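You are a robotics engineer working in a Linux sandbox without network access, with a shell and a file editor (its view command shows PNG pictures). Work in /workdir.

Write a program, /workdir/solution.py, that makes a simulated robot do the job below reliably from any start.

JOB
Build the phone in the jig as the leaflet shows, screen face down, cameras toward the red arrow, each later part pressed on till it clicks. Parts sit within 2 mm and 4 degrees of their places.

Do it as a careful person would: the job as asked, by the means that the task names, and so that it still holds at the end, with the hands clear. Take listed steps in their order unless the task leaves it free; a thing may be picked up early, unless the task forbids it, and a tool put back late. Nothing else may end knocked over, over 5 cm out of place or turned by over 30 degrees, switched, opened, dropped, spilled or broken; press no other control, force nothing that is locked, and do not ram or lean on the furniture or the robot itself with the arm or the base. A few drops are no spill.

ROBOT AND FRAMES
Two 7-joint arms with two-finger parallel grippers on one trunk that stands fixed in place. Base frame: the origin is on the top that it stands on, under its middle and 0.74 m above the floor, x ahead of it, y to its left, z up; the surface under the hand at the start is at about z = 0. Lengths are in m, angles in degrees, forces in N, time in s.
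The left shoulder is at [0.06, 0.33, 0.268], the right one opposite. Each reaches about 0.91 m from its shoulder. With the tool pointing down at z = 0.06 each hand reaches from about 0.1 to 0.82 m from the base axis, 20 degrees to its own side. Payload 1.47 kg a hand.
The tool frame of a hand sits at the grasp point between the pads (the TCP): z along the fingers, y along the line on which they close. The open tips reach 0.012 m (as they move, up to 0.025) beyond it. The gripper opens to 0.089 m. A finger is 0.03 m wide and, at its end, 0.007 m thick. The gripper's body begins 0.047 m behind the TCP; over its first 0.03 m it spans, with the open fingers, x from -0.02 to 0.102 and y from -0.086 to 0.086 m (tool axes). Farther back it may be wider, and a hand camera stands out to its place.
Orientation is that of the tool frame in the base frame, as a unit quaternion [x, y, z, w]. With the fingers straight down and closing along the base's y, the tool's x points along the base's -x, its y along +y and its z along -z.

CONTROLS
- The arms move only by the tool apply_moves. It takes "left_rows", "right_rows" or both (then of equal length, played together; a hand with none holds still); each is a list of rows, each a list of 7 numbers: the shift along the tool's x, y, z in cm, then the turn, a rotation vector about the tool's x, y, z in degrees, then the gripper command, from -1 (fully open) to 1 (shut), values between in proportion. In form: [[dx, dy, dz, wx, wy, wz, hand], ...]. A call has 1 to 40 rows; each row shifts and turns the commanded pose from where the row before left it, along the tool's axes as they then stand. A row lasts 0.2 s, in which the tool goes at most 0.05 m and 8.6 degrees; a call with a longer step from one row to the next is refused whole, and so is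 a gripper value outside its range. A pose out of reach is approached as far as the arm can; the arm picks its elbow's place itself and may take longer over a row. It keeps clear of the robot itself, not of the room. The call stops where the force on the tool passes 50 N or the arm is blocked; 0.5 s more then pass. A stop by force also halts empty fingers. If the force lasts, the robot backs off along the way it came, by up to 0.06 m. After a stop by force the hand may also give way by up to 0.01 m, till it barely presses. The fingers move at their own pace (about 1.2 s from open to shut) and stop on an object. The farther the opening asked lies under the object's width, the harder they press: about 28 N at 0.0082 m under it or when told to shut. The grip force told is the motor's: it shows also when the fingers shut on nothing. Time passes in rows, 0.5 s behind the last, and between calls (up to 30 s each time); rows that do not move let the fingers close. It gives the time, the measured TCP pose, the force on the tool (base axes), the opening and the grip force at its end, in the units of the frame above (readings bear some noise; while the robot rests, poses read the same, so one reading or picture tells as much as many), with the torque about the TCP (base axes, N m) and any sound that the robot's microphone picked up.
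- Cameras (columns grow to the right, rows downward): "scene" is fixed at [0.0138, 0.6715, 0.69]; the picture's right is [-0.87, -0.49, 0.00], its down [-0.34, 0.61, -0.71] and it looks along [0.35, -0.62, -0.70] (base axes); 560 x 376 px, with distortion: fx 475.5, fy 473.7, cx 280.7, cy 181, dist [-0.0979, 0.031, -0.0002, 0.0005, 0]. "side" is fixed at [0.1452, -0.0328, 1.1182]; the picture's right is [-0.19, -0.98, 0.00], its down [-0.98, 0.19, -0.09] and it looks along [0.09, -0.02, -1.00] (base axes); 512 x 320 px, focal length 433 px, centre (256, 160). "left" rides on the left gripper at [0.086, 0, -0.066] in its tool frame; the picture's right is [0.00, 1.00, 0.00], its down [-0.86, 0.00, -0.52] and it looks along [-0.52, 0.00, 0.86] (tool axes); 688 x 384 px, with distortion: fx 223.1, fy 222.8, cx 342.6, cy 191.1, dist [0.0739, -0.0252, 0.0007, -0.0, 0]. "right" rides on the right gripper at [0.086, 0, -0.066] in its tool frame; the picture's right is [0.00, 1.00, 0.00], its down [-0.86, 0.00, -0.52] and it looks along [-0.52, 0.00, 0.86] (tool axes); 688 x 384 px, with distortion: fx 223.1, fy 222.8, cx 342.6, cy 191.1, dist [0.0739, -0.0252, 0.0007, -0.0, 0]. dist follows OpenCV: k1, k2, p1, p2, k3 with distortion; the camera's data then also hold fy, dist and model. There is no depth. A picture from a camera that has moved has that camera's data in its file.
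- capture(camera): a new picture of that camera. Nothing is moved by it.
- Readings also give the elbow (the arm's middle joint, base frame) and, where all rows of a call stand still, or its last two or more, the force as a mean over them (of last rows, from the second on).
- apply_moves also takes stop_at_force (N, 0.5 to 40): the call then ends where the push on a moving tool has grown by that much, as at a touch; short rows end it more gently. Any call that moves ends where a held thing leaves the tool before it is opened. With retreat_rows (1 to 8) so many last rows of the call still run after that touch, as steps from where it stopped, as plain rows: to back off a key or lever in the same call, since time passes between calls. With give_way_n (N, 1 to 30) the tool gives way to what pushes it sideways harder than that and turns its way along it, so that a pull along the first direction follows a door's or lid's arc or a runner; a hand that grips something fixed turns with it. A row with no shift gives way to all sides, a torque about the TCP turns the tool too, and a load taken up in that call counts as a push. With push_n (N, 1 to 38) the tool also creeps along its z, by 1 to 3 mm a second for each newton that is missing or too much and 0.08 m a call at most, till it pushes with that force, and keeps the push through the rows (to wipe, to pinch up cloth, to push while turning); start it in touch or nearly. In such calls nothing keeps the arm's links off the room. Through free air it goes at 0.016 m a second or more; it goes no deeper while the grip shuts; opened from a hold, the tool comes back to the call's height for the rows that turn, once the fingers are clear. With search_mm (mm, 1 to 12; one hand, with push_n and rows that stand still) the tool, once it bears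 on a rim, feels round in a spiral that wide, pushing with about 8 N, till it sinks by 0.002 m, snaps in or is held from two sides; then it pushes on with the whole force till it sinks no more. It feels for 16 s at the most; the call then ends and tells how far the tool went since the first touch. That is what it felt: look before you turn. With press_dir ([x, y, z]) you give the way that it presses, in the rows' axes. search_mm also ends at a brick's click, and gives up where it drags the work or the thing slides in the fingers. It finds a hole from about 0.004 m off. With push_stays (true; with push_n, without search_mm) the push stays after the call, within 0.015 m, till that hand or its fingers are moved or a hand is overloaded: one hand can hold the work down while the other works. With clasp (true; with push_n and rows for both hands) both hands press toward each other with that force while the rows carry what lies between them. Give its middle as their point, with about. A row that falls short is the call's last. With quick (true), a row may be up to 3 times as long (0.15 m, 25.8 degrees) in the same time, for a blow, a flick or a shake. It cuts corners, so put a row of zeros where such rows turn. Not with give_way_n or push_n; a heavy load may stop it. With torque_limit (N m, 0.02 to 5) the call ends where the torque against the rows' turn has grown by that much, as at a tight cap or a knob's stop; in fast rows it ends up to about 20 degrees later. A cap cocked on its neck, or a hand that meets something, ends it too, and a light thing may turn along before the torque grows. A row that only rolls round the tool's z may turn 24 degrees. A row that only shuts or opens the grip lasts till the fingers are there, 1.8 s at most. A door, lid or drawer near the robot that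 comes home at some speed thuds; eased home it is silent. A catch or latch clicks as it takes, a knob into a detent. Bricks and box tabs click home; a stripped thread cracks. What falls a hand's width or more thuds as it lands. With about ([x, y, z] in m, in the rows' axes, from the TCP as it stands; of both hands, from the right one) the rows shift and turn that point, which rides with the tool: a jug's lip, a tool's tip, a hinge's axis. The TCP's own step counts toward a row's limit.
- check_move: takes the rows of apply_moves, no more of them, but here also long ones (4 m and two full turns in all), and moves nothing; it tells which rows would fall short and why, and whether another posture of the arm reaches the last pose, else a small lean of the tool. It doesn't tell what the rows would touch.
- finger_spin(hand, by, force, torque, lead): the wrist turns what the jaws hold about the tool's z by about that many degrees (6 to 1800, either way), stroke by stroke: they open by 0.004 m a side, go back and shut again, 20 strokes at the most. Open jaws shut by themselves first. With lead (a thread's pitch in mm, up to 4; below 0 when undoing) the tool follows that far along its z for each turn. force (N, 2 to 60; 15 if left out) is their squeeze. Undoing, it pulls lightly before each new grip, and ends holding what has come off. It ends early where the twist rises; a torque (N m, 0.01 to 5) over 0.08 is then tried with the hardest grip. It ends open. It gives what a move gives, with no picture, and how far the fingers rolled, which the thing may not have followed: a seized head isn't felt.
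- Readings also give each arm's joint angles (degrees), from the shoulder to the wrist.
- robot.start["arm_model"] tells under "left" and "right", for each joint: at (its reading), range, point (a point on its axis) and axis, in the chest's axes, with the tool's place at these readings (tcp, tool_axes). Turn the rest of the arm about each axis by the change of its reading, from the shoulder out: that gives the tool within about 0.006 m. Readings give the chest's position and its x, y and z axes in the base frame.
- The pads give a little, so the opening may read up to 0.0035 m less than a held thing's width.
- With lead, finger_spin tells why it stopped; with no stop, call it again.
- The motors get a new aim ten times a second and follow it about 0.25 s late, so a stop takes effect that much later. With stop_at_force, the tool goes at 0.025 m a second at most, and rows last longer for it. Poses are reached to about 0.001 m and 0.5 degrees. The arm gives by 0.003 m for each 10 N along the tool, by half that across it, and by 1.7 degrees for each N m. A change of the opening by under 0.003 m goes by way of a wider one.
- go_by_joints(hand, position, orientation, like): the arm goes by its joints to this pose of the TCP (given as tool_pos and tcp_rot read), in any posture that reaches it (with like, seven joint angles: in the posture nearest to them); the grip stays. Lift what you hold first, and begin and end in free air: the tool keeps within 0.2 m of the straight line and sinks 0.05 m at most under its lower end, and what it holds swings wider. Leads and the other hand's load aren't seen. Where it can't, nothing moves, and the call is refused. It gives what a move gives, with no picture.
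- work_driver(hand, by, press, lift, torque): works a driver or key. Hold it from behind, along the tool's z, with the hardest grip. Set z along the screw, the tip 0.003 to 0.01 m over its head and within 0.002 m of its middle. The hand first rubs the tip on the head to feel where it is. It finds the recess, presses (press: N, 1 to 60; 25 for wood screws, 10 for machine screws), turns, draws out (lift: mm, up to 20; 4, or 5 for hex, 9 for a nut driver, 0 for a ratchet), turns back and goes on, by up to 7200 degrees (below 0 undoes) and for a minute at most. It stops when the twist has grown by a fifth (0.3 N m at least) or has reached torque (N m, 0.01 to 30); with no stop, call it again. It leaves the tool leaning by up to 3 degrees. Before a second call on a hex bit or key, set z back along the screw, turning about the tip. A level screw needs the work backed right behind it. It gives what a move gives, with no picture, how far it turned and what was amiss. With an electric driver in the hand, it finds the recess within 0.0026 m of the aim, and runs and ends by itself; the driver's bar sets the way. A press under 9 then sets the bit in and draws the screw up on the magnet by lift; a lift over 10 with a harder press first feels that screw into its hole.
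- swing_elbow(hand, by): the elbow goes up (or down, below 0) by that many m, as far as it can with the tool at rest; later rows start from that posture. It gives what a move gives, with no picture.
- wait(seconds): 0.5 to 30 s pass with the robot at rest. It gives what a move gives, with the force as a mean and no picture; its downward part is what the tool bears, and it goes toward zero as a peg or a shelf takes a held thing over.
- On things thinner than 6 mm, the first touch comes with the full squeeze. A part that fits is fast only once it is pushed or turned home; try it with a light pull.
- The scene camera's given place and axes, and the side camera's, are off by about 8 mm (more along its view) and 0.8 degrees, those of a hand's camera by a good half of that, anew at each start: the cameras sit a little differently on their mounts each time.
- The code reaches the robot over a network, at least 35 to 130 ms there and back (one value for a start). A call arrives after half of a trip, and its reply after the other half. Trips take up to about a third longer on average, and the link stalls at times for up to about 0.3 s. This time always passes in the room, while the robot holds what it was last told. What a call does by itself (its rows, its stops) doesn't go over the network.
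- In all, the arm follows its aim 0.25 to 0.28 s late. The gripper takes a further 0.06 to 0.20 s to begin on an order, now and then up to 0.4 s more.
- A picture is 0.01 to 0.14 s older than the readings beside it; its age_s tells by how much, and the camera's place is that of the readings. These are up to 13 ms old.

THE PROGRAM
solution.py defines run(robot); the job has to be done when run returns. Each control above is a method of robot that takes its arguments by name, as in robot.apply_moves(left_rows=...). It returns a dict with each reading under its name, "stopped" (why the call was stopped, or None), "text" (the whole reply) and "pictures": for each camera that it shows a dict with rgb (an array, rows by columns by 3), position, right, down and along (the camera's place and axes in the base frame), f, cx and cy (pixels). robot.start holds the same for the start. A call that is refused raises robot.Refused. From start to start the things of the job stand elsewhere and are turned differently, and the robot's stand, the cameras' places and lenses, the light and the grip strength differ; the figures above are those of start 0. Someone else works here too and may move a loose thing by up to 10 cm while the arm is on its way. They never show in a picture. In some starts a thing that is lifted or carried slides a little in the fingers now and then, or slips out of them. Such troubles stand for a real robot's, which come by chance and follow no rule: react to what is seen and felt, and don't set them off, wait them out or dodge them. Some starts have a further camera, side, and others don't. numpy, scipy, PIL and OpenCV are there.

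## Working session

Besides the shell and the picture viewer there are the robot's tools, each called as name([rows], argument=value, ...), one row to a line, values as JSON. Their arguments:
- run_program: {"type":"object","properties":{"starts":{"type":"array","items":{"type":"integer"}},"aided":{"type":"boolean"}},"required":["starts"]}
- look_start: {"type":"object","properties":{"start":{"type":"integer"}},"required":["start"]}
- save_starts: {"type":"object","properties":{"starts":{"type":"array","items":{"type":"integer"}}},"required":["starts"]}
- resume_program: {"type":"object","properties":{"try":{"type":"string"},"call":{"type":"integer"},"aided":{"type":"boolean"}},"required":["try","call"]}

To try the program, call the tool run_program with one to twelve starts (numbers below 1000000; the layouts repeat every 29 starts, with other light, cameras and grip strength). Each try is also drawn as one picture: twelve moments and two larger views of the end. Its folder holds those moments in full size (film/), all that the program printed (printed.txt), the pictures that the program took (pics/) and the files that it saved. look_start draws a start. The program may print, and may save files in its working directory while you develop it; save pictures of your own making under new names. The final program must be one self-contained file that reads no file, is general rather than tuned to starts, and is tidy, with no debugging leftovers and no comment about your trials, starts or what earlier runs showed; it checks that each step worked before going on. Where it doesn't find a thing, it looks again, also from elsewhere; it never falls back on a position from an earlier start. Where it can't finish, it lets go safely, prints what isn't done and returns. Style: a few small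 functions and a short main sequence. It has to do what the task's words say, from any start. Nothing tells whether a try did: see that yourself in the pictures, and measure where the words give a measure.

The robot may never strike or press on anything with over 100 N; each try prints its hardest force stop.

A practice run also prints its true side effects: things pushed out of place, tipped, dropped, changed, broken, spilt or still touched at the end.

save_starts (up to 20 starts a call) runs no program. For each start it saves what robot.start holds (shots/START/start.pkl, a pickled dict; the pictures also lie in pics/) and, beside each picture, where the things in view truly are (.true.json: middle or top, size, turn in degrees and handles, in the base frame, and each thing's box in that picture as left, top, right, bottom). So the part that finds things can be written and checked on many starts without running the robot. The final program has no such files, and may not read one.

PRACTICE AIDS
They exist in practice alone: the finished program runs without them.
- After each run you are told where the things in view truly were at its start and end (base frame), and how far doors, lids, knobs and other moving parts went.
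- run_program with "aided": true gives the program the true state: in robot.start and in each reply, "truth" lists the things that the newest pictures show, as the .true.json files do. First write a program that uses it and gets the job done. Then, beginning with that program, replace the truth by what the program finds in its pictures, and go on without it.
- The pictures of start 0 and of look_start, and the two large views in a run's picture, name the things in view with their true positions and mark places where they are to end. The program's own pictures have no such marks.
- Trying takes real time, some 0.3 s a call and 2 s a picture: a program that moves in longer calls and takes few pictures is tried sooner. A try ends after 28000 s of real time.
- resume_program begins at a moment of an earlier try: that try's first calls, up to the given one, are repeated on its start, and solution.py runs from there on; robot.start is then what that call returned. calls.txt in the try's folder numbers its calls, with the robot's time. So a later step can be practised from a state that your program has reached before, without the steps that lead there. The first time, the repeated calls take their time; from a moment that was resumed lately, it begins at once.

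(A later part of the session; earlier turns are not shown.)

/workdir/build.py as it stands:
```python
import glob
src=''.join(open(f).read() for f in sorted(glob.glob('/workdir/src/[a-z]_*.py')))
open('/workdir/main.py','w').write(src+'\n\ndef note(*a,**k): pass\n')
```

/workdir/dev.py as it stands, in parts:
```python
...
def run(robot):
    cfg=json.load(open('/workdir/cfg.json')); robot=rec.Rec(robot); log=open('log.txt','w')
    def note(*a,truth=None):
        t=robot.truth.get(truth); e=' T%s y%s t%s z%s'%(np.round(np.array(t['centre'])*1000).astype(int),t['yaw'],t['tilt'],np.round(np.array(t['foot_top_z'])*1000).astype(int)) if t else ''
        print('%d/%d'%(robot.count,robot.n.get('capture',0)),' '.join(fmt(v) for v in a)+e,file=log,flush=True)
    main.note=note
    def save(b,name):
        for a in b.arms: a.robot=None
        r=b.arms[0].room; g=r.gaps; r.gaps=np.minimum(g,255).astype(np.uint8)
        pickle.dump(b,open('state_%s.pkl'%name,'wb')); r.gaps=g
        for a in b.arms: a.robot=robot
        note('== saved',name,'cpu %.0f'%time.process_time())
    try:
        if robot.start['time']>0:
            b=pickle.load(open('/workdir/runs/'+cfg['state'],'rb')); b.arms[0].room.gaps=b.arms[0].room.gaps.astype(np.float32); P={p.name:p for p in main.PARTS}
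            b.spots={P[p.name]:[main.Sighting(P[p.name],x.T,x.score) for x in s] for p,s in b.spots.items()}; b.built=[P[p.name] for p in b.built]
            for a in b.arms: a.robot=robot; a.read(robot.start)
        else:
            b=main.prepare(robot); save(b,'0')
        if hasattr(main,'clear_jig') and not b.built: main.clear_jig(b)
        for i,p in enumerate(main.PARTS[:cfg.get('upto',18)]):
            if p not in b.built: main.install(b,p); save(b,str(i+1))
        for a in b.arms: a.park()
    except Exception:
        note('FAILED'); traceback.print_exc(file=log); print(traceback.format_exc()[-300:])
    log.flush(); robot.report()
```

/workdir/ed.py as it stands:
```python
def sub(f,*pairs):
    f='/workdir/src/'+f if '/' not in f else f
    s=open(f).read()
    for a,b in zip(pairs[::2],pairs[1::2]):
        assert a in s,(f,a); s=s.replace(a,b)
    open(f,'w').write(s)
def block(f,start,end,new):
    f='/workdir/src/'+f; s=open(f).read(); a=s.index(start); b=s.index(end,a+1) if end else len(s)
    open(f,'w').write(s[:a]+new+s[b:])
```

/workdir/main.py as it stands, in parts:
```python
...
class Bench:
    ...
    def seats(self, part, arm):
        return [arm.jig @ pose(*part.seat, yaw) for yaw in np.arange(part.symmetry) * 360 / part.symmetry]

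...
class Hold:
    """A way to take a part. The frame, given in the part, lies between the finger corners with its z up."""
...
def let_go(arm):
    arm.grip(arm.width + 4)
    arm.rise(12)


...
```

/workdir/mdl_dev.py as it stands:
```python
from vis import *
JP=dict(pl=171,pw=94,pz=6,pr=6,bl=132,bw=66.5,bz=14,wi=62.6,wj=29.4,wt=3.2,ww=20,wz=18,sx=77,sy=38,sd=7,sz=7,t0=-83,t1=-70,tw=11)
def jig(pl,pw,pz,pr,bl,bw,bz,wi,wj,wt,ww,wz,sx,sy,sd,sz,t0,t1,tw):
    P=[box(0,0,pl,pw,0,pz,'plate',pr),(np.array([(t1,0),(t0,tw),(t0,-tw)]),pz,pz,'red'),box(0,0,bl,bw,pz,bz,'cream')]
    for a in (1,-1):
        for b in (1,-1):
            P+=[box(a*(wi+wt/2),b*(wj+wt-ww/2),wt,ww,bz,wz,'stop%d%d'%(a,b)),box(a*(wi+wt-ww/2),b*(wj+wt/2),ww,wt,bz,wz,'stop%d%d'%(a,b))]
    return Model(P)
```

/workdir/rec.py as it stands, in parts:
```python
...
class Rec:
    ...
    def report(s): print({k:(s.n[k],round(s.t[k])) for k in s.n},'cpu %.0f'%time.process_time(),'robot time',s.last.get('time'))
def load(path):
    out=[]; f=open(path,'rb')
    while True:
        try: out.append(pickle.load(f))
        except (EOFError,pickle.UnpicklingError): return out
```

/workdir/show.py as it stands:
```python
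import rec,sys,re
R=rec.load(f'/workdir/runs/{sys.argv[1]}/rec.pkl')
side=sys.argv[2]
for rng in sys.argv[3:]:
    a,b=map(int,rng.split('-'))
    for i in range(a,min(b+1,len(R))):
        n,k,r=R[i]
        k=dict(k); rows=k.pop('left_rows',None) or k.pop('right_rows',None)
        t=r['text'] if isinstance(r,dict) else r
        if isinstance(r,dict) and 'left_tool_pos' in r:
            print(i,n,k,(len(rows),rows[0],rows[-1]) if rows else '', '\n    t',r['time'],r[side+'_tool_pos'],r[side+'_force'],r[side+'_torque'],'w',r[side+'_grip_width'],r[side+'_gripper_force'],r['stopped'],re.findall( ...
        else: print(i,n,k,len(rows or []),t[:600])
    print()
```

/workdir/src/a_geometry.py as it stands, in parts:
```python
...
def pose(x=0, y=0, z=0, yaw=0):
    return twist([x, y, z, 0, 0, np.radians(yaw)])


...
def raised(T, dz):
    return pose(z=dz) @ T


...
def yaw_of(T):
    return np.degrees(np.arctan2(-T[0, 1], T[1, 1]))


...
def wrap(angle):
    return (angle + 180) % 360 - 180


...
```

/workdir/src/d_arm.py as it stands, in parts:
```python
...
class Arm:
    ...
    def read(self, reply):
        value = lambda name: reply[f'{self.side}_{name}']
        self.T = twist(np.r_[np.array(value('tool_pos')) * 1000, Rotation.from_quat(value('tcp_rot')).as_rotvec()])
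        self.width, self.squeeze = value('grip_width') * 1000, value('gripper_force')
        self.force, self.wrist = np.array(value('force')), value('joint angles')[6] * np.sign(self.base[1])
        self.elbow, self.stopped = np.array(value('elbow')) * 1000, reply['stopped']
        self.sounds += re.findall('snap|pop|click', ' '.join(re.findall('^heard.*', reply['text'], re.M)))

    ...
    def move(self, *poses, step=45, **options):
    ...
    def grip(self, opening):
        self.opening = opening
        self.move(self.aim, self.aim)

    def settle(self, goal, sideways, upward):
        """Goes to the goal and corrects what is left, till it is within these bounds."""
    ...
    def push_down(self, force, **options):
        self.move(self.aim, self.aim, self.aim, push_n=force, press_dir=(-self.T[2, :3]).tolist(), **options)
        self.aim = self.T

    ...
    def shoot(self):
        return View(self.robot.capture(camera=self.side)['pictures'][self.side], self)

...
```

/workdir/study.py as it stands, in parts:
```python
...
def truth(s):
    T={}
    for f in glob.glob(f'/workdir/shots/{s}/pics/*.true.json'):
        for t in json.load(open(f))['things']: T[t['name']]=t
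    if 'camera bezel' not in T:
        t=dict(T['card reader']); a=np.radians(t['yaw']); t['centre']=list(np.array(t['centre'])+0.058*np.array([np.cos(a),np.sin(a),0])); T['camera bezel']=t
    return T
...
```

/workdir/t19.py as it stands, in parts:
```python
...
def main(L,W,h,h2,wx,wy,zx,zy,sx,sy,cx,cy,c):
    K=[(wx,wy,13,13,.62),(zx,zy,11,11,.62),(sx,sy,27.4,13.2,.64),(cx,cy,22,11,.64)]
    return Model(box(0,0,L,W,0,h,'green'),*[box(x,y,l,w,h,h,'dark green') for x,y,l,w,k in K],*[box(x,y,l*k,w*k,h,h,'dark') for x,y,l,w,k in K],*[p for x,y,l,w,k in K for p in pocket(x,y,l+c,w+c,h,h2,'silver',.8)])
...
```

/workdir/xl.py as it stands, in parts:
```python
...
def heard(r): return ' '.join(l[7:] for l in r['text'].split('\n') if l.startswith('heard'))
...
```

```bash
cd /workdir && export OMP_NUM_THREADS=1 OPENBLAS_NUM_THREADS=1 && cat > t30.py <<'E'
import rec,sys,re,numpy as np
R=rec.load(f'/workdir/runs/022_start13/rec.pkl')
for i,(n,k,r) in enumerate(R):
    if n=='capture' and i>530 and r.get('truth'):
        T={t['name']:t for t in r['truth']}
        s=''
        for nm in ['phone chassis','mainboard','zoom camera','wide camera','card reader','chip shield','board cover']:
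            t=T.get(nm)
            if t and abs(t['centre'][0]-.313)<.03 and abs(t['centre'][1]-.05)<.04: s+=' | %s %s y%s t%s %s'%(nm[:9],np.round(np.array(t['centre'])*1000).astype(int),t['yaw'],t['tilt'],np.round(np.array(t['foot_top_z'])*1000).astype(int))
        if s: print(i,s)
print(R[624][2]['truth'][0])
for i,(n,k,r) in enumerate(R):
    if isinstance(r,dict) and re.findall('^heard.*',r['text'],re.M): print(i,n,re.findall('^heard.*',r['text'],re.M),end='; ')
E
python t30.py; cat runs/022_start13/printed.txt | tail -5
```

```text
532  | phone cha [313  30  18] y-91.0 t0 [17 20] | mainboard [312  60  35] y-90.0 t0 [34 37]
540  | phone cha [313  30  18] y-91.0 t0 [17 20] | mainboard [314  59  20] y-90.0 t0 [18 22]
546  | phone cha [313  30  18] y-91.0 t0 [17 20] | mainboard [314  59  20] y-90.0 t0 [18 22]
549  | phone cha [313  30  18] y-91.0 t0 [17 20] | mainboard [314  59  20] y-90.0 t0 [18 22]
553  | phone cha [313  30  18] y-91.0 t0 [17 20] | mainboard [314  59  20] y-90.0 t0 [18 22]
566  | phone cha [313  30  18] y-91.0 t0 [17 20] | mainboard [314  59  20] y-90.0 t0 [18 22] | zoom came [328  50  38] y180.0 t1 [36 41]
581  | phone cha [313  30  18] y-91.0 t0 [17 20] | mainboard [313  59  20] y-90.0 t0 [18 22] | zoom came [328  51  23] y180.0 t0 [20 25]
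584  | phone cha [313  30  18] y-91.0 t0 [17 20] | mainboard [313  59  20] y-90.0 t0 [18 22] | zoom came [328  51  23] y180.0 t0 [20 25]
588  | phone cha [313  30  18] y-91.0 t0 [17 20] | mainboard [313  59  20] y-90.0 t0 [18 22] | zoom came [328  51  23] y180.0 t0 [20 25]
597  | phone cha [313  30  18] y-91.0 t0 [17 20] | mainboard [313  59  20] y-90.0 t0 [18 22] | zoom came [328  51  23] y180.0 t0 [20 25]
615  | phone cha [313  30  18] y-91.0 t0 [17 20] | mainboard [313  59  20] y-90.0 t0 [18 22] | zoom came [328  51  23] y180.0 t0 [20 25] | wide came [328  67  40] y90.0 t1 [38 43]
624  | phone cha [313  30  18] y-91.0 t0 [17 20] | mainboard [313  59  21] y-92.0 t0 [19 23] | zoom came [328  50  24] y178.0 t0 [22 26] | wide came [329  66  24] y88.0 t0 [22 26]
627  | phone cha [313  30  18] y-91.0 t0 [17 20] | mainboard [313  59  21] y-92.0 t0 [19 23] | zoom came [328  50  24] y178.0 t0 [22 26] | wide came [329  66  24] y88.0 t0 [22 26]
630  | phone cha [313  30  18] y-91.0 t0 [17 20] | mainboard [313  59  21] y-92.0 t0 [19 23] | zoom came [328  50  24] y178.0 t0 [22 26] | wide came [329  66  24] y88.0 t0 [22 26]
634  | phone cha [313  30  18] y-91.0 t0 [17 20] | mainboard [313  59  21] y-92.0 t0 [19 23] | zoom came [328  50  24] y178.0 t0 [22 26] | wide came [329  66  24] y88.0 t0 [22 26]
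644  | phone cha [313  30  18] y-91.0 t0 [17 20] | mainboard [313  59  21] y-92.0 t0 [19 23] | zoom came [328  50  24] y178.0 t0 [22 26] | wide came [329  66  24] y88.0 t0 [22 26] | card read [295  58  38] y-90.0 t0 [36 39]
651  | phone cha [313  30  18] y-91.0 t0 [17 20] | mainboard [314  59  20] y-91.0 t0 [18 22] | zoom came [328  51  23] y178.0 t0 [20 25] | wide came [329  67  23] y88.0 t0 [20 25] | card read [297  60  22] y-90.0 t0 [20 24]
654  | phone cha [313  30  18] y-91.0 t0 [17 20] | mainboard [314  59  20] y-91.0 t0 [18 22] | zoom came [328  51  23] y178.0 t0 [20 25] | wide came [329  67  23] y88.0 t0 [20 25] | card read [297  60  22] y-90.0 t0 [20 24]
657  | phone cha [313  30  18] y-91.0 t0 [17 20] | mainboard [314  59  20] y-91.0 t0 [18 22] | zoom came [328  51  23] y178.0 t0 [20 25] | wide came [329  67  23] y88.0 t0 [20 25] | card read [297  60  22] y-90.0 t0 [20 24]
661  | phone cha [313  30  18] y-91.0 t0 [17 20] | mainboard [314  59  20] y-91.0 t0 [18 22] | zoom came [328  51  23] y178.0 t0 [20 25] | wide came [329  67  23] y88.0 t0 [20 25] | card read [297  60  22] y-90.0 t0 [20 24]
672  | phone cha [313  30  18] y-91.0 t0 [17 20] | mainboard [314  59  20] y-91.0 t0 [18 22] | zoom came [328  51  23] y178.0 t0 [20 25] | wide came [329  67  23] y88.0 t0 [20 25] | card read [297  60  22] y-90.0 t0 [20 24] | chip shie [311  58  37] y90.0 t1 [35 39]
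680  | phone cha [313  30  18] y-91.0 t0 [17 20] | mainboard [313  59  21] y-89.0 t0 [19 23] | zoom came [328  51  24] y-179.0 t0 [22 26] | wide came [328  67  24] y91.0 t0 [22 26] | card read [296  59  23] y-87.0 t0 [22 25] | chip shie [311  59  23] y92.0 t0 [22 25]
687  | phone cha [313  30  18] y-91.0 t0 [17 20] | mainboard [313  59  21] y-89.0 t0 [19 23] | zoom came [328  51  24] y-179.0 t0 [22 26] | wide came [328  67  24] y91.0 t0 [22 26] | card read [296  59  23] y-87.0 t0 [22 25] | chip shie [311  59  23] y92.0 t0 [22 25]
690  | phone cha [313  30  18] y-91.0 t0 [17 20] | mainboard [313  59  21] y-89.0 t0 [19 23] | zoom came [328  51  24] y-179.0 t0 [22 26] | wide came [328  67  24] y91.0 t0 [22 26] | card read [296  59  23] y-87.0 t0 [22 25] | chip shie [311  59  23] y92.0 t0 [22 25]
694  | phone cha [313  30  18] y-91.0 t0 [17 20] | mainboard [313  59  21] y-89.0 t0 [19 23] | zoom came [328  51  24] y-179.0 t0 [22 26] | wide came [328  67  24] y91.0 t0 [22 26] | card read [296  59  23] y-87.0 t0 [22 25] | chip shie [311  59  23] y92.0 t0 [22 25]
706  | phone cha [313  30  18] y-91.0 t0 [17 20] | mainboard [313  59  21] y-89.0 t0 [19 23] | zoom came [328  51  24] y-179.0 t0 [22 26] | wide came [328  67  24] y91.0 t0 [22 26] | card read [296  59  23] y-87.0 t0 [22 25] | chip shie [311  59  23] y92.0 t0 [22 25]
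716  | phone cha [313  30  18] y-91.0 t0 [17 20] | mainboard [313  59  21] y-89.0 t0 [19 23] | zoom came [328  51  24] y-179.0 t0 [22 26] | wide came [328  67  24] y91.0 t0 [22 26] | card read [296  59  23] y-87.0 t0 [22 25] | chip shie [311  59  23] y92.0 t0 [22 25]
724  | phone cha [313  30  18] y-91.0 t0 [17 20] | mainboard [313  59  21] y-89.0 t0 [19 23] | zoom came [328  51  24] y-179.0 t0 [22 26] | wide came [328  67  24] y91.0 t0 [22 26] | card read [296  59  23] y-87.0 t0 [22 25] | chip shie [311  59  23] y92.0 t0 [22 25]
727  | phone cha [313  30  18] y-91.0 t0 [17 20] | mainboard [313  59  21] y-89.0 t0 [19 23] | zoom came [328  51  24] y-179.0 t0 [22 26] | wide came [328  67  24] y91.0 t0 [22 26] | card read [296  59  23] y-87.0 t0 [22 25] | chip shie [311  59  23] y92.0 t0 [22 25]
731  | phone cha [313  30  18] y-91.0 t0 [17 20] | mainboard [313  59  21] y-89.0 t0 [19 23] | zoom came [328  51  24] y-179.0 t0 [22 26] | wide came [328  67  24] y91.0 t0 [22 26] | card read [296  59  23] y-87.0 t0 [22 25] | chip shie [311  59  23] y92.0 t0 [22 25]
747  | phone cha [313  30  18] y-91.0 t0 [17 20] | mainboard [313  59  21] y-89.0 t0 [19 23] | zoom came [328  51  24] y-179.0 t0 [22 26] | wide came [328  67  24] y91.0 t0 [22 26] | card read [296  59  23] y-87.0 t0 [22 25] | chip shie [311  59  23] y92.0 t0 [22 25]
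758  | phone cha [313  30  18] y-91.0 t0 [17 20] | mainboard [313  59  21] y-89.0 t0 [19 23] | zoom came [329  51  24] y-179.0 t0 [22 26] | wide came [328  67  24] y91.0 t0 [22 26] | card read [297  59  23] y-87.0 t0 [22 25] | chip shie [312  59  23] y92.0 t0 [22 25]
765  | phone cha [313  30  18] y-91.0 t0 [17 20] | mainboard [313  59  21] y-89.0 t0 [19 23] | zoom came [329  51  24] y-179.0 t0 [22 26] | wide came [328  67  24] y91.0 t0 [22 26] | card read [297  59  23] y-87.0 t0 [22 25] | chip shie [312  59  23] y92.0 t0 [22 25]
768  | phone cha [313  30  18] y-91.0 t0 [17 20] | mainboard [313  59  21] y-89.0 t0 [19 23] | zoom came [329  51  24] y-179.0 t0 [22 26] | wide came [328  67  24] y91.0 t0 [22 26] | card read [297  59  23] y-87.0 t0 [22 25] | chip shie [312  59  23] y92.0 t0 [22 25]
774  | phone cha [313  30  18] y-91.0 t0 [17 20] | mainboard [313  59  21] y-89.0 t0 [19 23] | zoom came [329  51  24] y-179.0 t0 [22 26] | wide came [328  67  24] y91.0 t0 [22 26] | card read [297  59  23] y-87.0 t0 [22 25] | chip shie [312  59  23] y92.0 t0 [22 25]
785  | phone cha [313  30  18] y-91.0 t0 [17 20] | mainboard [313  59  21] y-89.0 t0 [19 23] | zoom came [329  51  24] y-179.0 t0 [22 26] | wide came [328  67  24] y91.0 t0 [22 26] | card read [297  59  23] y-87.0 t0 [22 25] | chip shie [312  59  23] y92.0 t0 [22 25] | board cov [313  68  42] y-90.0 t0 [38 46]
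797  | phone cha [313  30  18] y-91.0 t0 [17 20] | mainboard [313  59  20] y-88.0 t0 [18 22] | zoom came [329  51  23] y-179.0 t0 [21 26] | wide came [328  67  23] y91.0 t0 [21 26] | card read [297  59  23] y-87.0 t0 [21 24] | chip shie [312  59  23] y93.0 t0 [21 24] | board cov [313  66  22] y-90.0 t0 [18 25]
804  | phone cha [313  30  18] y-91.0 t0 [17 20] | mainboard [313  59  20] y-88.0 t0 [18 22] | zoom came [329  51  23] y-179.0 t0 [21 26] | wide came [328  67  23] y91.0 t0 [21 26] | card read [297  59  23] y-87.0 t0 [21 24] | chip shie [312  59  23] y93.0 t0 [21 24] | board cov [313  66  22] y-90.0 t0 [18 25]
808  | phone cha [313  30  18] y-91.0 t0 [17 20] | mainboard [313  59  20] y-88.0 t0 [18 22] | zoom came [329  51  23] y-179.0 t0 [21 26] | wide came [328  67  23] y91.0 t0 [21 26] | card read [297  59  23] y-87.0 t0 [21 24] | chip shie [312  59  23] y93.0 t0 [21 24] | board cov [313  66  22] y-90.0 t0 [18 25]
818  | phone cha [313  30  18] y-91.0 t0 [17 20] | mainboard [313  59  20] y-88.0 t0 [18 22] | zoom came [329  51  23] y-179.0 t0 [21 26] | wide came [328  67  23] y91.0 t0 [21 26] | card read [297  59  23] y-87.0 t0 [21 24] | chip shie [312  59  23] y93.0 t0 [21 24] | board cov [313  66  22] y-90.0 t0 [18 25]
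829  | phone cha [313  30  18] y-91.0 t0 [17 20] | mainboard [313  59  20] y-88.0 t0 [18 22] | zoom came [329  51  23] y-179.0 t0 [21 26] | wide came [328  67  23] y91.0 t0 [21 26] | card read [297  59  23] y-87.0 t0 [21 24] | chip shie [312  59  23] y93.0 t0 [21 24] | board cov [313  66  22] y-90.0 t0 [18 25]
838  | phone cha [313  30  18] y-91.0 t0 [17 20] | mainboard [313  60  20] y-88.0 t0 [18 22] | zoom came [329  52  23] y-179.0 t0 [21 26] | wide came [328  68  23] y91.0 t0 [21 26] | card read [297  59  23] y-87.0 t0 [21 24] | chip shie [312  60  23] y93.0 t0 [21 24] | board cov [313  66  22] y-90.0 t0 [18 25]
842  | phone cha [313  30  18] y-91.0 t0 [17 20] | mainboard [313  60  20] y-88.0 t0 [18 22] | zoom came [329  52  23] y-179.0 t0 [21 26] | wide came [328  68  23] y91.0 t0 [21 26] | card read [297  59  23] y-87.0 t0 [21 24] | chip shie [312  60  23] y93.0 t0 [21 24] | board cov [313  66  22] y-90.0 t0 [18 25]
845  | phone cha [313  30  18] y-91.0 t0 [17 20] | mainboard [313  60  20] y-88.0 t0 [18 22] | zoom came [329  52  23] y-179.0 t0 [21 26] | wide came [328  68  23] y91.0 t0 [21 26] | card read [297  59  23] y-87.0 t0 [21 24] | chip shie [312  60  23] y93.0 t0 [21 24] | board cov [313  66  22] y-90.0 t0 [18 25]
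849  | phone cha [313  30  18] y-91.0 t0 [17 20] | mainboard [313  60  20] y-88.0 t0 [18 22] | zoom came [329  52  23] y-179.0 t0 [21 26] | wide came [328  68  23] y91.0 t0 [21 26] | card read [297  59  23] y-87.0 t0 [21 24] | chip shie [312  60  23] y93.0 t0 [21 24] | board cov [313  66  22] y-90.0 t0 [18 25]
859  | phone cha [313  30  18] y-91.0 t0 [17 20] | mainboard [313  60  20] y-88.0 t0 [18 22] | zoom came [329  52  23] y-179.0 t0 [21 26] | wide came [328  68  23] y91.0 t0 [21 26] | card read [297  59  23] y-87.0 t0 [21 24] | chip shie [312  60  23] y93.0 t0 [21 24] | board cov [313  66  22] y-90.0 t0 [18 25]
871  | phone cha [313  30  18] y-91.0 t0 [17 20] | mainboard [313  59  20] y-88.0 t0 [18 22] | zoom came [329  51  23] y-179.0 t0 [21 26] | wide came [328  67  23] y91.0 t0 [21 26] | card read [297  59  23] y-87.0 t0 [21 24] | chip shie [312  59  23] y93.0 t0 [21 24] | board cov [313  66  22] y-90.0 t0 [18 25]
{'name': 'touch screen', 'centre': [0.313, 0.03, 0.015], 'size': [0.124, 0.058, 0.003], 'yaw': -90.0, 'tilt': 0, 'foot_top_z': [0.014, 0.017]}
196 apply_moves ['heard: snap']; 237 apply_moves ['heard: snap']; 274 apply_moves ['heard: snap']; 324 apply_moves ['heard: snap']; 360 apply_moves ['heard: snap']; 394 apply_moves ['heard: snap']; 445 apply_moves ['heard: snap']; 535 apply_moves ['heard: snap']; 576 apply_moves ['heard: snap']; 619 apply_moves ['heard: snap']; 620 apply_moves ['heard: pop']; 646 apply_moves ['heard: snap, snap']; 675 apply_moves ['heard: snap']; 676 apply_moves ['heard: pop']; 711 apply_moves ['heard: snap']; 753 apply_moves ['heard: snap']; 792 apply_moves ['heard: snap']; 833 apply_moves ['heard: snap']; 866 apply_moves ['heard: snap']; {'check_move': (174, 203), 'apply_moves': (529, 1245), 'capture': (143, 223), 'swing_elbow':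 (27, 38)} cpu 283 robot time 1379.1
```

```bash
cd /workdir && export OMP_NUM_THREADS=1 OPENBLAS_NUM_THREADS=1 && python show.py 022_start12 left 259-285 | cut -c1-700
```

```text
259 check_move {} 8 every row is in reach
260 apply_moves {} (19, [0.9, 0.08, -3.18, -0.4, -0.1, -0.2, -1.0], [-1.7, 0.0, 2.83, -0.0, -0.0, -0.0, -1.0]) 
    t 451.2 [0.2042, 0.3047, 0.0671] [-0.4, 0.0, -0.2] [0.03, 0.01, 0.01] w 0.0887 0.1 None []
261 capture {'camera': 'left'} 0 taken
262 check_move {} 22 right hand would fall short: row 10, 11, 12, 13, 19, 20, 21, 22 (row 10: the arm would meet the other arm; short by 0.008 m and 0.0 degrees; no clear posture reaches the last pose from here; it does with the tool turned by [11.0, 0.0, 11.0] degrees about the base axes)
263 check_move {} 12 right hand would fall short: row 10, 11, 12 (row 10: the arm would meet the other arm; short by 0.008 m and 0.0 degrees; no clear posture reaches the last pose from here; it does with the tool turned by [10.0, 8.0, -7.0] degrees about the base axes)
264 check_move {} 10 left hand would fall short: row 1, 2, 3 (row 1: the arm would meet the robot's body; short by 0.057 m and 27.0 degrees; another posture of the arm reaches the last pose)
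265 check_move {} 2 left hand would fall short: row 1, 2 (row 1: the arm would meet the robot's body; short by 0.057 m and 27.0 degrees; no clear posture reaches the last pose from here; it does with the tool turned by [24.0, 14.0, -11.0] degrees about the base axes)
266 check_move {} 19 left hand would fall short: row 8, 9, 10 (row 8: the arm would meet the robot's body; short by 0.038 m and 0.0 degrees; another posture of the arm reaches the last pose)
267 check_move {} 9 left hand would fall short: row 8, 9 (row 8: the arm would meet the robot's body; short by 0.038 m and 0.0 degrees; no clear posture reaches the last pose from here; it does with the tool turned by [5.0, 14.0, 0.0] degrees about the base axes)
268 check_move {} 22 right hand would fall short: row 10, 11, 12, 13, 19, 20, 21, 22 (row 10: the arm would meet the other arm; short by 0.008 m and 0.0 degrees; no clear posture reaches the last pose from here; it does with the tool turned by [11.0, 0.0, 11.0] degrees about the base axes)
269 check_move {} 12 right hand would fall short: row 10, 11, 12 (row 10: the arm would meet the other arm; short by 0.008 m and 0.0 degrees; no clear posture reaches the last pose from here; it does with the tool turned by [10.0, 8.0, -7.0] degrees about the base axes)
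270 check_move {} 10 left hand would fall short: row 1, 2, 3 (row 1: the arm would meet the robot's body; short by 0.057 m and 27.0 degrees; another posture of the arm reaches the last pose)
271 check_move {} 2 left hand would fall short: row 1, 2 (row 1: the arm would meet the robot's body; short by 0.057 m and 27.0 degrees; no clear posture reaches the last pose from here; it does with the tool turned by [24.0, 14.0, -11.0] degrees about the base axes)
272 check_move {} 20 right hand would fall short: row 9, 10, 11, 12, 13, 14, 15 (row 9: the arm would meet the other arm; short by 0.015 m and 10.0 degrees; another posture of the arm reaches the last pose)
273 check_move {} 12 right hand would fall short: row 9, 10, 11, 12 (row 9: the arm would meet the other arm; short by 0.015 m and 10.0 degrees; no clear posture reaches the last pose from here; it does with the tool turned by [24.0, 14.0, -11.0] degrees about the base axes)
274 check_move {} 19 left hand would fall short: row 8, 9, 10 (row 8: the arm would meet the robot's body; short by 0.038 m and 0.0 degrees; another posture of the arm reaches the last pose)
275 check_move {} 9 left hand would fall short: row 8, 9 (row 8: the arm would meet the robot's body; short by 0.038 m and 0.0 degrees; no clear posture reaches the last pose from here; it does with the tool turned by [5.0, 14.0, 0.0] degrees about the base axes)
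276 check_move {} 20 right hand would fall short: row 9, 10, 11, 12, 13, 14, 15 (row 9: the arm would meet the other arm; short by 0.015 m and 10.0 degrees; another posture of the arm reaches the last pose)
277 check_move {} 12 right hand would fall short: row 9, 10, 11, 12 (row 9: the arm would meet the other arm; short by 0.015 m and 10.0 degrees; no clear posture reaches the last pose from here; it does with the tool turned by [24.0, 14.0, -11.0] degrees about the base axes)
278 check_move {} 19 left hand would fall short: row 9, 10, 11, 12 (row 9: the arm would meet the robot's body; short by 0.008 m and 0.0 degrees; another posture of the arm reaches the last pose)
279 check_move {} 11 left hand would fall short: row 9, 10, 11 (row 9: the arm would meet the robot's body; short by 0.008 m and 0.0 degrees; no clear posture reaches the last pose from here)
280 check_move {} 17 left hand would fall short: row 7, 8, 9, 10 (row 7: the arm would meet the robot's body; short by 0.015 m and 0.0 degrees; another posture of the arm reaches the last pose)
281 check_move {} 9 left hand would fall short: row 7, 8, 9 (row 7: the arm would meet the robot's body; short by 0.015 m and 0.0 degrees; no clear posture reaches the last pose from here)
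282 check_move {} 22 right hand would fall short: row 9, 10, 11, 12, 13, 14 (row 9: the arm would meet the other arm; short by 0.009 m and 3.0 degrees; another posture of the arm reaches the last pose)
283 check_move {} 12 right hand would fall short: row 9, 10, 11, 12 (row 9: the arm would meet the other arm; short by 0.009 m and 3.0 degrees; no clear posture reaches the last pose from here)
284 check_move {} 19 left hand would fall short: row 9, 10, 11, 12 (row 9: the arm would meet the robot's body; short by 0.008 m and 0.0 degrees; another posture of the arm reaches the last pose)
285 check_move {} 11 left hand would fall short: row 9, 10, 11 (row 9: the arm would meet the robot's body; short by 0.008 m and 0.0 degrees; no clear posture reaches the last pose from here)
```

```bash
cd /workdir && head -5 runs/022_start13/calls.txt | cut -c1-200; wc -l runs/022_start13/calls.txt; grep -n "96[0-9]\.[0-9]" runs/022_start13/calls.txt | cut -c1-160; cat solution.py
```

```text
1 0.9 s check_move
2 9.5 s apply_moves
3 12.7 s apply_moves
4 12.8 s check_move
5 14.7 s apply_moves
873 runs/022_start13/calls.txt
577:577 960.1 s apply_moves
578:578 961.1 s apply_moves
579:579 962.5 s apply_moves
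580:580 963.5 s apply_moves
581:581 963.5 s capture
582:582 964.0 s check_move
583:583 967.6 s apply_moves
584:584 967.6 s capture
585:585 968.1 s check_move
586:586 968.2 s check_move
import sys; sys.path.insert(0,'/workdir')
import dev
def run(robot): dev.run(robot)
```

```bash
cd /workdir && python - <<'E'
from ed import sub
sub('/workdir/dev.py',"        if hasattr(main,'clear_jig')","""        if cfg.get('exp'):
            g=dict(vars(main)); g.update(bench=b,robot=robot,note=note,cfg=cfg,P={p.name:p for p in main.PARTS}); exec(open('/workdir/'+cfg['exp']).read(),g); log.flush(); robot.report(); return
        if hasattr(main,'clear_jig')""")
E
cat > x1.py <<'E'
arm=bench.arms[0]; part=P['zoom camera']
seat=min(bench.seats(part,arm),key=lambda s:abs(wrap(yaw_of(s)-yaw_of(arm.T))))
hold=Hold(pose(0,0,2.2),10.8,30)
goal=seat@hold.tool
arm.opening=hold.opening; arm.move(raised(goal,12)); arm.grip(hold.opening)
arm.settle(raised(goal,5),.5,1); arm.settle(goal,.5,.4)
arm.grip(5.8)
def st(tag):
    note(tag,arm.T[:3,3]-goal[:3,3],'aim',arm.aim[:3,3]-goal[:3,3],'F',arm.force,'M',np.array(robot.last['left_torque'])*100,arm.sounds,'w',arm.width)
st('gripped')
home=arm.aim
for name,d in (('up',(0,0,1)),('+x',(1,0,0)),('-x',(-1,0,0)),('+y',(0,1,0)),('-y',(0,-1,0)),('down',(0,0,-1)),('up',(0,0,1))):
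    arm.sounds.clear()
    for k in range(1,12):
        a=pose(*np.array(d)*.4*k)@home; arm.move(a,a,a,a); st(name)
        if 'pop' in arm.sounds or norm(arm.force)>14: break
    arm.move(home,home,home); st('back')
    if arm.sounds.count('pop')>arm.sounds.count('snap'):
        for f in (2,3,5):
            arm.push_down(f); st('push %d'%f)
            if 'snap' in arm.sounds: break
        arm.move(home,home,home); st('back')
let_go(arm); st('let go'); arm.shoot()
E
python build.py; echo '{"state":"022_start13/state_10.pkl","exp":"x1.py"}' > cfg.json
```

```text
(no output)
```

resume_program(try="022_start13", call=580, aided=true)

```text
start 13: the program ran to its end; ended at 1114 s after 100 calls; force stops 0; side effects: none; picture: runs/023_start13/film.png
truly, at the start (base frame, m): touch screen middle [0.269, -0.166, 0.014], turned -83.0 degrees; phone chassis middle [0.358, -0.155, 0.015], turned -83.0 degrees; headphone socket middle [0.286, 0.309, 0.016], turned -89.0 degrees; earpiece middle [0.216, -0.02, 0.002], turned 91.0 degrees; port board middle [0.344, 0.195, 0.015], turned -89.0 degrees; loudspeaker middle [0.379, -0.023, 0.002], turned -110.0 degrees; mainboard middle [0.283, -0.282, 0.015], turned -83.0 degrees; wide camera middle [0.125, 0.233, 0.002], turned 162.0 degrees; zoom camera middle [0.316, 0.14, 0.002], turned -94.0 degrees; chip shield middle [0.4, 0.196, 0.015], turned -89.0 degrees; card reader middle [0.454, 0.313, 0.015], turned -89.0 degrees; pouch battery middle [0.372, -0.271, 0.016], turned -83.0 degrees; board cover middle [0.607, -0.27, 0.004], turned -177.0 degrees; speaker cover middle [0.25, 0.067, 0.006], turned -46.0 degrees; back shell middle [0.437, 0.098, 0.006], turned -21.0 degrees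; camera bezel middle [0.455, 0.255, 0.015], turned -89.0 degrees
truly, at the end (base frame, m): touch screen middle [0.313, 0.03, 0.015], turned -90.0 degrees; phone chassis middle [0.358, -0.155, 0.015], turned -83.0 degrees; headphone socket middle [0.328, 0.082, 0.019], turned -88.0 degrees; earpiece middle [0.315, 0.082, 0.019], turned 89.0 degrees; selfie camera middle [0.296, 0.082, 0.019], turned 179.0 degrees; port board middle [0.314, -0.021, 0.019], turned -109.0 degrees; loudspeaker middle [0.339, -0.019, 0.02], turned 89.0 degrees; mainboard middle [0.283, -0.282, 0.015], turned -83.0 degrees; wide camera middle [0.125, 0.233, 0.002], turned 162.0 degrees; zoom camera middle [0.325, 0.048, 0.019], turned 179.0 degrees; chip shield middle [0.4, 0.196, 0.015], turned -89.0 degrees; card reader middle [0.454, 0.313, 0.015], turned -89.0 degrees; board cover middle [0.607, -0.27, 0.004], turned -177.0 degrees; speaker cover middle [0.25, 0.067, 0.006], turned -46.0 degrees; back shell middle [0.437, 0.098, 0.006], turned -21.0 degrees; camera bezel middle [0.455, 0.255, 0.015], turned -89.0 degrees
{'apply_moves': (99, 122), 'capture': (1, 2)} cpu 3 robot time 1113.5
```

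```bash
cd /workdir; head -20 runs/023_start13/log.txt | cut -c1-200; head -3 runs/023_start13/calls.txt; sed -n '140,150p;578,583p' runs/023_start13/calls.txt;  sed -n '140,150p' runs/022_start13/calls.txt; python - <<'E'
import rec
R=rec.load('/workdir/runs/023_start13/rec.pkl'); print(R[0][2]['text'][:1500])
R=rec.load('/workdir/runs/022_start13/rec.pkl'); print(R[580][2]['text'][:1500])
E
```

```text
13/0 gripped [-0.1 -0.6 0.6] aim [0.6 -0.1 -1.0] F [-0.5 0.1 -0.9] M [2.0 -1.0 3.0] [snap] w 5.30
14/0 up [-0.1 -0.6 0.6] aim [0.6 -0.0 -0.6] F [0.1 -0.5 -0.5] M [-2.0 5.0 1.0] [] w 5.30
15/0 up [-0.0 -0.6 1.6] aim [0.6 -0.1 -0.2] F [0.8 -0.4 0.0] M [-2.0 1.0 2.0] [] w 5.30
16/0 up [-0.0 -0.6 1.6] aim [0.6 -0.0 0.2] F [0.4 0.6 0.2] M [0.0 1.0 -1.0] [] w 5.30
17/0 up [-0.0 -0.6 1.6] aim [0.6 -0.1 0.6] F [-0.1 0.2 0.1] M [-4.0 -1.0 1.0] [] w 5.30
18/0 up [-0.0 -0.6 2.7] aim [0.6 -0.0 1.0] F [-0.1 -0.1 -0.4] M [-2.0 -3.0 0.0] [] w 5.30
19/0 up [-0.0 -0.6 2.7] aim [0.6 -0.1 1.4] F [0.1 -1.1 -0.5] M [0.0 1.0 1.0] [] w 5.30
20/0 up [-0.0 -0.6 2.7] aim [0.6 -0.0 1.8] F [0.4 -0.3 0.2] M [0.0 -3.0 -3.0] [] w 5.30
21/0 up [0.1 -0.7 3.4] aim [0.6 -0.1 2.2] F [0.1 1.1 -0.1] M [2.0 2.0 -2.0] [] w 5.30
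22/0 up [-0.3 0.5 4.5] aim [0.6 -0.1 2.6] F [-0.9 1.2 0.4] M [0.0 -3.0 6.0] [] w 5.30
23/0 up [-0.3 0.5 4.5] aim [0.6 -0.1 3.0] F [0.2 -0.3 -0.5] M [-1.0 -2.0 -1.0] [] w 5.30
24/0 up [-0.3 0.5 4.5] aim [0.6 -0.1 3.4] F [-1.2 0.6 0.1] M [-2.0 3.0 -1.0] [] w 5.30
25/0 back [-0.0 0.2 0.3] aim [0.6 -0.1 -1.0] F [-0.1 1.1 0.4] M [1.0 1.0 2.0] [] w 5.30
26/0 +x [-0.0 0.1 0.4] aim [1.0 -0.1 -1.0] F [0.0 -0.7 0.6] M [0.0 0.0 0.0] [] w 5.30
27/0 +x [1.0 -0.4 0.3] aim [1.4 -0.1 -1.0] F [0.2 -0.4 -0.2] M [3.0 -2.0 0.0] [] w 5.30
28/0 +x [1.0 -0.5 0.3] aim [1.8 -0.1 -1.0] F [0.0 0.7 0.2] M [-1.0 1.0 2.0] [] w 5.30
29/0 +x [2.1 -0.2 0.1] aim [2.2 -0.1 -1.0] F [0.7 0.8 0.9] M [0.0 0.0 -2.0] [] w 5.30
30/0 +x [2.1 -0.2 0.1] aim [2.6 -0.1 -1.0] F [-0.1 -0.3 0.2] M [-6.0 2.0 1.0] [] w 5.30
31/0 +x [3.0 -0.0 0.2] aim [3.0 -0.1 -1.0] F [0.0 0.2 -0.8] M [-2.0 5.0 -4.0] [] w 5.30
32/0 +x [3.0 -0.1 0.2] aim [3.4 -0.1 -1.0] F [0.1 -0.4 -0.3] M [-3.0 0.0 1.0] [] w 5.30
1 0.9 s check_move
2 9.5 s apply_moves
3 12.7 s apply_moves
140 276.1 s apply_moves
141 277.1 s apply_moves
142 278.0 s apply_moves
143 280.1 s apply_moves
144 285.1 s apply_moves
145 286.2 s apply_moves
146 287.2 s apply_moves
147 288.6 s apply_moves
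148 289.6 s apply_moves
149 289.6 s capture
150 290.9 s swing_elbow
578 982.2 s apply_moves
579 983.7 s apply_moves
580 984.7 s apply_moves
581 986.0 s apply_moves
582 986.9 s apply_moves
583 987.9 s apply_moves
140 275.7 s apply_moves
141 276.7 s apply_moves
142 277.6 s apply_moves
143 279.1 s apply_moves
144 292.1 s apply_moves
145 293.2 s apply_moves
146 294.2 s apply_moves
147 295.6 s apply_moves
148 296.6 s apply_moves
149 296.6 s capture
150 298.0 s swing_elbow
time: 984.7
left_tool_pos: [0.3263, 0.0501, 0.0746]
left_tcp_rot: [0.687, 0.681, 0.184, -0.175]
left_force: [-0.6, 0.6, -0.1]
left_mean force: [0.06, 0.04, -0.24]
left_torque: [0.0, 0.05, -0.02]
left_grip_width: 0.0884
left_gripper_force: 0.0
left_joint angles: [51.9, 16.2, 3.8, 123.6, -19.4, 66.2, 157.3]
left_elbow: [0.1402, 0.2238, 0.535]
right_tool_pos: [0.2424, -0.6831, 0.3446]
right_tcp_rot: [0.976, 0.217, -0.007, 0.016]
right_force: [0.2, 0.2, -0.3]
right_mean force: [0.26, -0.18, 0.05]
right_torque: [0.01, -0.01, -0.01]
right_grip_width: 0.0889
right_gripper_force: 0.1
right_joint angles: [18.0, -41.2, -55.3, 113.0, -34.7, 92.2, -56.4]
right_elbow: [-0.0881, -0.4243, 0.5116]
left joints allow a turn about the tool's z of: [360.0, -20.0]
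chest position: [0.0001, -0.0, 0.268]
chest axes: [[1.0, 0.0, 0.0], [0.0, 1.0, 0.0], [0.0, 0.0, 1.0]]
time: 963.5
left_tool_pos: [0.3284, 0.0518, 0.0779]
left_tcp_rot: [0.685, 0.683, 0.184, -0.176]
left_force: [0.1, -0.4, 0.1]
left_mean force: [0.0, -0.21, -0.04]
left_torque: [0.0, 0.01, 0.0]
left_grip_width: 0.0882
left_gripper_force: 0.0
left_joint angles: [51.5, 15.9, 3.9, 123.4, -19.4, 66.8, 157.2]
left_elbow: [0.1367, 0.226, 0.5339]
right_tool_pos: [0.2303, -0.6943, 0.3185]
right_tcp_rot: [0.976, 0.218, -0.001, -0.001]
right_force: [0.0, 0.0, 0.0]
right_mean force: [-0.33, -0.1, 0.09]
right_torque: [-0.03, 0.03, 0.01]
right_grip_width: 0.0887
right_gripper_force: 0.1
right_joint angles: [23.1, -48.2, -59.7, 114.3, -40.2, 94.0, -54.1]
right_elbow: [-0.1069, -0.4498, 0.4845]
left joints allow a turn about the tool's z of: [360.0, -20.0]
chest position: [0.0001, -0.0, 0.268]
chest axes: [[1.0, 0.0, 0.0], [0.0, 1.0, 0.0], [0.0, 0.0, 1.0]]
```

```bash
cd /workdir && for d in runs/02[012]_*; do echo $d $(stat -c '%w' $d | cut -c12-19) $(stat -c '%y' $d/rec.pkl | cut -c12-19) $(stat -c '%w' $d/rec.pkl | cut -c12-19); done; free -m; df -h /workdir | tail -1; python - <<'E'
import pickle,json,glob
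print(open(glob.glob('/workdir/shots/13/pics/*scene*true.json')[0]).read()[:600])
E
```

```text
runs/020_start0 19:45:07 19:49:57 19:45:09
runs/020_start19 19:45:05 19:49:22 19:45:08
runs/020_start24 19:45:03 19:50:11 19:45:06
runs/020_start6 19:45:04 19:49:02 19:45:07
runs/021_start1 19:52:44 19:57:40 19:52:46
runs/021_start14 19:53:21 19:58:55 19:53:23
runs/021_start16 19:52:47 19:58:59 19:52:49
runs/021_start18 19:53:06 19:57:36 19:53:09
runs/021_start2 19:52:46 19:57:47 19:52:48
runs/021_start20 19:53:06 19:59:13 19:53:09
runs/021_start26 19:52:45 19:57:52 19:52:47
runs/021_start28 19:53:02 19:59:22 19:53:04
runs/021_start3 19:53:05 19:57:51 19:53:07
runs/021_start7 19:53:24 19:58:24 19:53:26
runs/022_start12 21:15:25 21:40:31 21:15:28
runs/022_start13 21:15:26 21:48:52 21:15:29
               total        used        free      shared  buff/cache   available
Mem:            3987         357        3613          13         237        3630
Swap:              0           0           0
/dev/vda        252G  2.7G   79G   4% /
{"time_s": 0.0, "things": [{"name": "touch screen", "centre": [0.269, -0.166, 0.014], "size": [0.124, 0.058, 0.003], "yaw": -83.0, "tilt": 0, "foot_top_z": [0.013, 0.016], "box": [259, 200, 286, 217]}, {"name": "phone chassis", "centre": [0.358, -0.155, 0.015], "size": [0.121, 0.055, 0.003], "yaw": -83.0, "tilt": 0, "foot_top_z": [0.013, 0.016], "box": [223, 199, 252, 215]}, {"name": "headphone socket", "centre": [0.286, 0.309, 0.016], "size": [0.01, 0.008, 0.005], "yaw": -89.0, "tilt": 0, "foot_top_z": [0.013, 0.018], "box": [192, 290, 199, 297]}, {"name": "earpiece", "centre": [0.216, -0.02,
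```

```bash
cd /workdir && cat study.py | head -30; python - <<'E'
import study,numpy as np
for s in range(29):
    T=study.truth(s)
    T=T if isinstance(T,dict) else {t['name']:t for t in T}
    print(s,len(T),' | '.join('%s %d,%d,%d t%d'%(n[:7],*(np.array(T[n]['centre'])*1000),T[n]['tilt']) if n in T else n[:7]+' ?' for n in ['phone chassis','mainboard','zoom camera','wide camera','card reader','chip shield']))
E
```

```text
import devlib,pickle,time,sys,json,glob,os
from mdl_dev import *
from dimfit import *
JP.update(pl=175,pw=95.4,pz=5.6,bl=133,bw=67.2,bz=13.8,t0=-84.8,t1=-70.2,tw=10.8,wz=18.2,wi=62.4,wj=29.4,wt=3.6,ww=19.7)
def truth(s):
    T={}
    for f in glob.glob(f'/workdir/shots/{s}/pics/*.true.json'):
        for t in json.load(open(f))['things']: T[t['name']]=t
    if 'camera bezel' not in T:
        t=dict(T['card reader']); a=np.radians(t['yaw']); t['centre']=list(np.array(t['centre'])+0.058*np.array([np.cos(a),np.sin(a),0])); T['camera bezel']=t
    return T
def get(s):
    raw=pickle.load(open(glob.glob(f'/workdir/runs/007_start{s}/*.pkl')[0],'rb'))
    V=[View(c) for c in raw]
    for v,c in zip(V,raw): v.tag=c['tag']; v.start=s
    f=f'/workdir/cal{s}.pkl'
    if not os.path.exists(f):
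        _,x,y,_=pickle.load(open('jigs.pkl','rb'))[s]
        S=[v for v in V if v.tag=='jig']
        P,T,X,E,ps=bundle(jig,JP,[],S,pose(x,y,0,-90),np.eye(4),[(6,1.5,6),(4,1.2,5),(2,1.2,4),(1,1,3),(1,.5,3)],sigV=(.2,.2,.2,.001,.001,.001),sigT=(15,15,1e-3,1e-5,1e-5,.1))
        print([round(float(np.sqrt((p.r**2).mean())),1) for p in ps])
        pickle.dump((T,X),open(f,'wb'))
    T,X=pickle.load(open(f,'rb'))
    for v in V: v.T=v.raw@X
    return V,T,X
def crop(v,P,r,size=220):
    """virtual camera looking at P, radius r mm"""
    d=P-v.T[:3,3]; D=np.linalg.norm(d); d/=D; x=v.T[:3,0]-d*(v.T[:3,0]@d); x/=np.linalg.norm(x); y=np.cross(d,x)
    g=np.linspace(-r,r,size); Q=P-g[None,:,None]*x-g[:,None,None]*y
    uv=v.project(Q).astype(np.float32); return cv2.remap(v.rgb,uv[...,0],uv[...,1],cv2.INTER_CUBIC)
0 17 phone c 327,-222,15 t0 | mainboa 242,-343,15 t0 | zoom ca 468,300,2 t180 | wide ca 190,314,2 t0 | card re 400,297,15 t0 | chip sh 338,185,15 t0
1 17 phone c 301,-203,15 t0 | mainboa 170,-271,15 t0 | zoom ca 187,122,2 t0 | wide ca 377,2,7 t90 | card re 463,323,15 t0 | chip sh 394,213,15 t0
2 17 phone c 269,57,15 t0 | mainboa 153,-34,15 t0 | zoom ca 416,566,2 t0 | wide ca 118,456,5 t25 | card re 317,493,15 t0 | chip sh 304,365,15 t0
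3 17 phone c 289,-218,15 t0 | mainboa 244,-359,15 t0 | zoom ca 562,352,2 t0 | wide ca 216,52,2 t0 | card re 422,314,15 t0 | chip sh 394,189,15 t0
4 17 phone c 296,-255,15 t0 | mainboa 207,-373,15 t0 | zoom ca 195,26,2 t0 | wide ca 155,248,2 t0 | card re 462,210,15 t0 | chip sh 410,92,15 t0
5 17 phone c 352,-106,15 t0 | mainboa 245,-208,15 t0 | zoom ca 418,172,2 t0 | wide ca 454,341,8 t0 | card re 439,357,15 t0 | chip sh 388,239,15 t0
6 17 phone c 263,-196,15 t0 | mainboa 218,-337,15 t0 | zoom ca 152,6,2 t0 | wide ca 440,125,2 t0 | card re 455,326,15 t0 | chip sh 408,206,15 t0
7 17 phone c 345,-158,15 t0 | mainboa 292,-295,15 t0 | zoom ca 473,69,2 t0 | wide ca 426,83,2 t0 | card re 428,301,15 t0 | chip sh 335,212,15 t0
8 17 phone c 235,-98,15 t0 | mainboa 121,-193,15 t0 | zoom ca ? | wide ca 256,155,8 t0 | card re 374,332,15 t0 | chip sh 304,224,15 t0
9 17 phone c 226,-19,15 t0 | mainboa 191,-162,15 t0 | zoom ca 422,160,2 t0 | wide ca 167,298,2 t0 | card re 398,529,15 t0 | chip sh 347,411,15 t0
10 16 phone c 334,-150,15 t0 | mainboa 245,-268,15 t0 | zoom ca 489,188,8 t0 | wide ca 173,196,2 t0 | card re 448,318,15 t0 | chip sh 401,198,15 t0
11 17 phone c 368,-164,15 t0 | mainboa 278,-281,15 t0 | zoom ca 207,99,2 t0 | wide ca 449,237,8 t0 | card re 447,259,15 t0 | chip sh 386,146,15 t0
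12 17 phone c 373,-68,15 t0 | mainboa 280,-182,15 t0 | zoom ca 540,445,2 t0 | wide ca 397,167,2 t0 | card re 468,372,15 t0 | chip sh 417,253,15 t0
13 16 phone c 358,-155,15 t0 | mainboa 283,-282,15 t0 | zoom ca 316,140,2 t0 | wide ca 125,233,2 t0 | card re 454,313,15 t0 | chip sh 400,196,15 t0
14 17 phone c 325,-122,15 t0 | mainboa 296,-266,15 t0 | zoom ca 450,238,2 t0 | wide ca 302,466,2 t0 | card re 433,406,15 t0 | chip sh 376,291,15 t0
15 17 phone c 299,-186,15 t0 | mainboa 210,-304,15 t0 | zoom ca 171,88,2 t0 | wide ca 213,401,2 t0 | card re 441,315,15 t0 | chip sh 385,199,15 t0
16 17 phone c 392,-205,15 t0 | mainboa 292,-314,15 t0 | zoom ca 205,295,2 t0 | wide ca 280,52,16 t0 | card re 438,301,15 t0 | chip sh 378,187,15 t0
17 17 phone c 337,-78,15 t0 | mainboa 250,-197,15 t0 | zoom ca 251,386,8 t0 | wide ca 255,417,8 t0 | card re 353,421,15 t0 | chip sh 301,302,15 t0
18 17 phone c 341,-133,15 t0 | mainboa 245,-245,15 t0 | zoom ca 462,270,8 t0 | wide ca 422,82,2 t0 | card re 473,286,15 t0 | chip sh 401,179,15 t0
19 16 phone c 292,-90,15 t0 | mainboa 193,-199,15 t0 | zoom ca ? | wide ca 440,429,2 t0 | card re 336,351,15 t0 | chip sh 283,234,15 t0
20 17 phone c 273,-150,15 t0 | mainboa 208,-282,15 t0 | zoom ca 430,90,2 t0 | wide ca 186,86,2 t0 | card re 399,360,15 t0 | chip sh 352,241,15 t0
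21 17 phone c 301,-217,15 t0 | mainboa 212,-335,15 t0 | zoom ca 451,49,2 t0 | wide ca 151,206,2 t0 | card re 415,244,15 t0 | chip sh 355,130,15 t0
22 17 phone c 341,-169,15 t0 | mainboa 248,-284,15 t0 | zoom ca 134,263,2 t0 | wide ca 438,91,2 t0 | card re 365,294,15 t0 | chip sh 329,170,15 t0
23 17 phone c 324,-225,15 t0 | mainboa 237,-345,15 t0 | zoom ca 325,88,2 t0 | wide ca 190,77,2 t0 | card re 391,265,15 t0 | chip sh 335,149,15 t0
24 17 phone c 301,-90,15 t0 | mainboa 188,-185,15 t0 | zoom ca 442,149,2 t0 | wide ca 343,305,2 t180 | card re 465,453,15 t0 | chip sh 396,344,15 t0
25 17 phone c 325,-181,15 t0 | mainboa 239,-301,15 t0 | zoom ca 471,242,8 t0 | wide ca 592,326,2 t0 | card re 441,315,15 t0 | chip sh 385,199,15 t0
26 17 phone c 380,-164,15 t0 | mainboa 295,-284,15 t0 | zoom ca 435,92,2 t0 | wide ca 418,51,2 t0 | card re 409,291,15 t0 | chip sh 363,171,15 t0
27 17 phone c 280,-211,15 t0 | mainboa 184,-324,15 t0 | zoom ca 174,337,2 t0 | wide ca 494,373,2 t0 | card re 446,299,15 t0 | chip sh 389,183,15 t0
28 17 phone c 267,-207,15 t0 | mainboa 185,-330,15 t0 | zoom ca 425,168,2 t0 | wide ca 294,-22,16 t0 | card re 456,351,15 t0 | chip sh 408,232,15 t0
```

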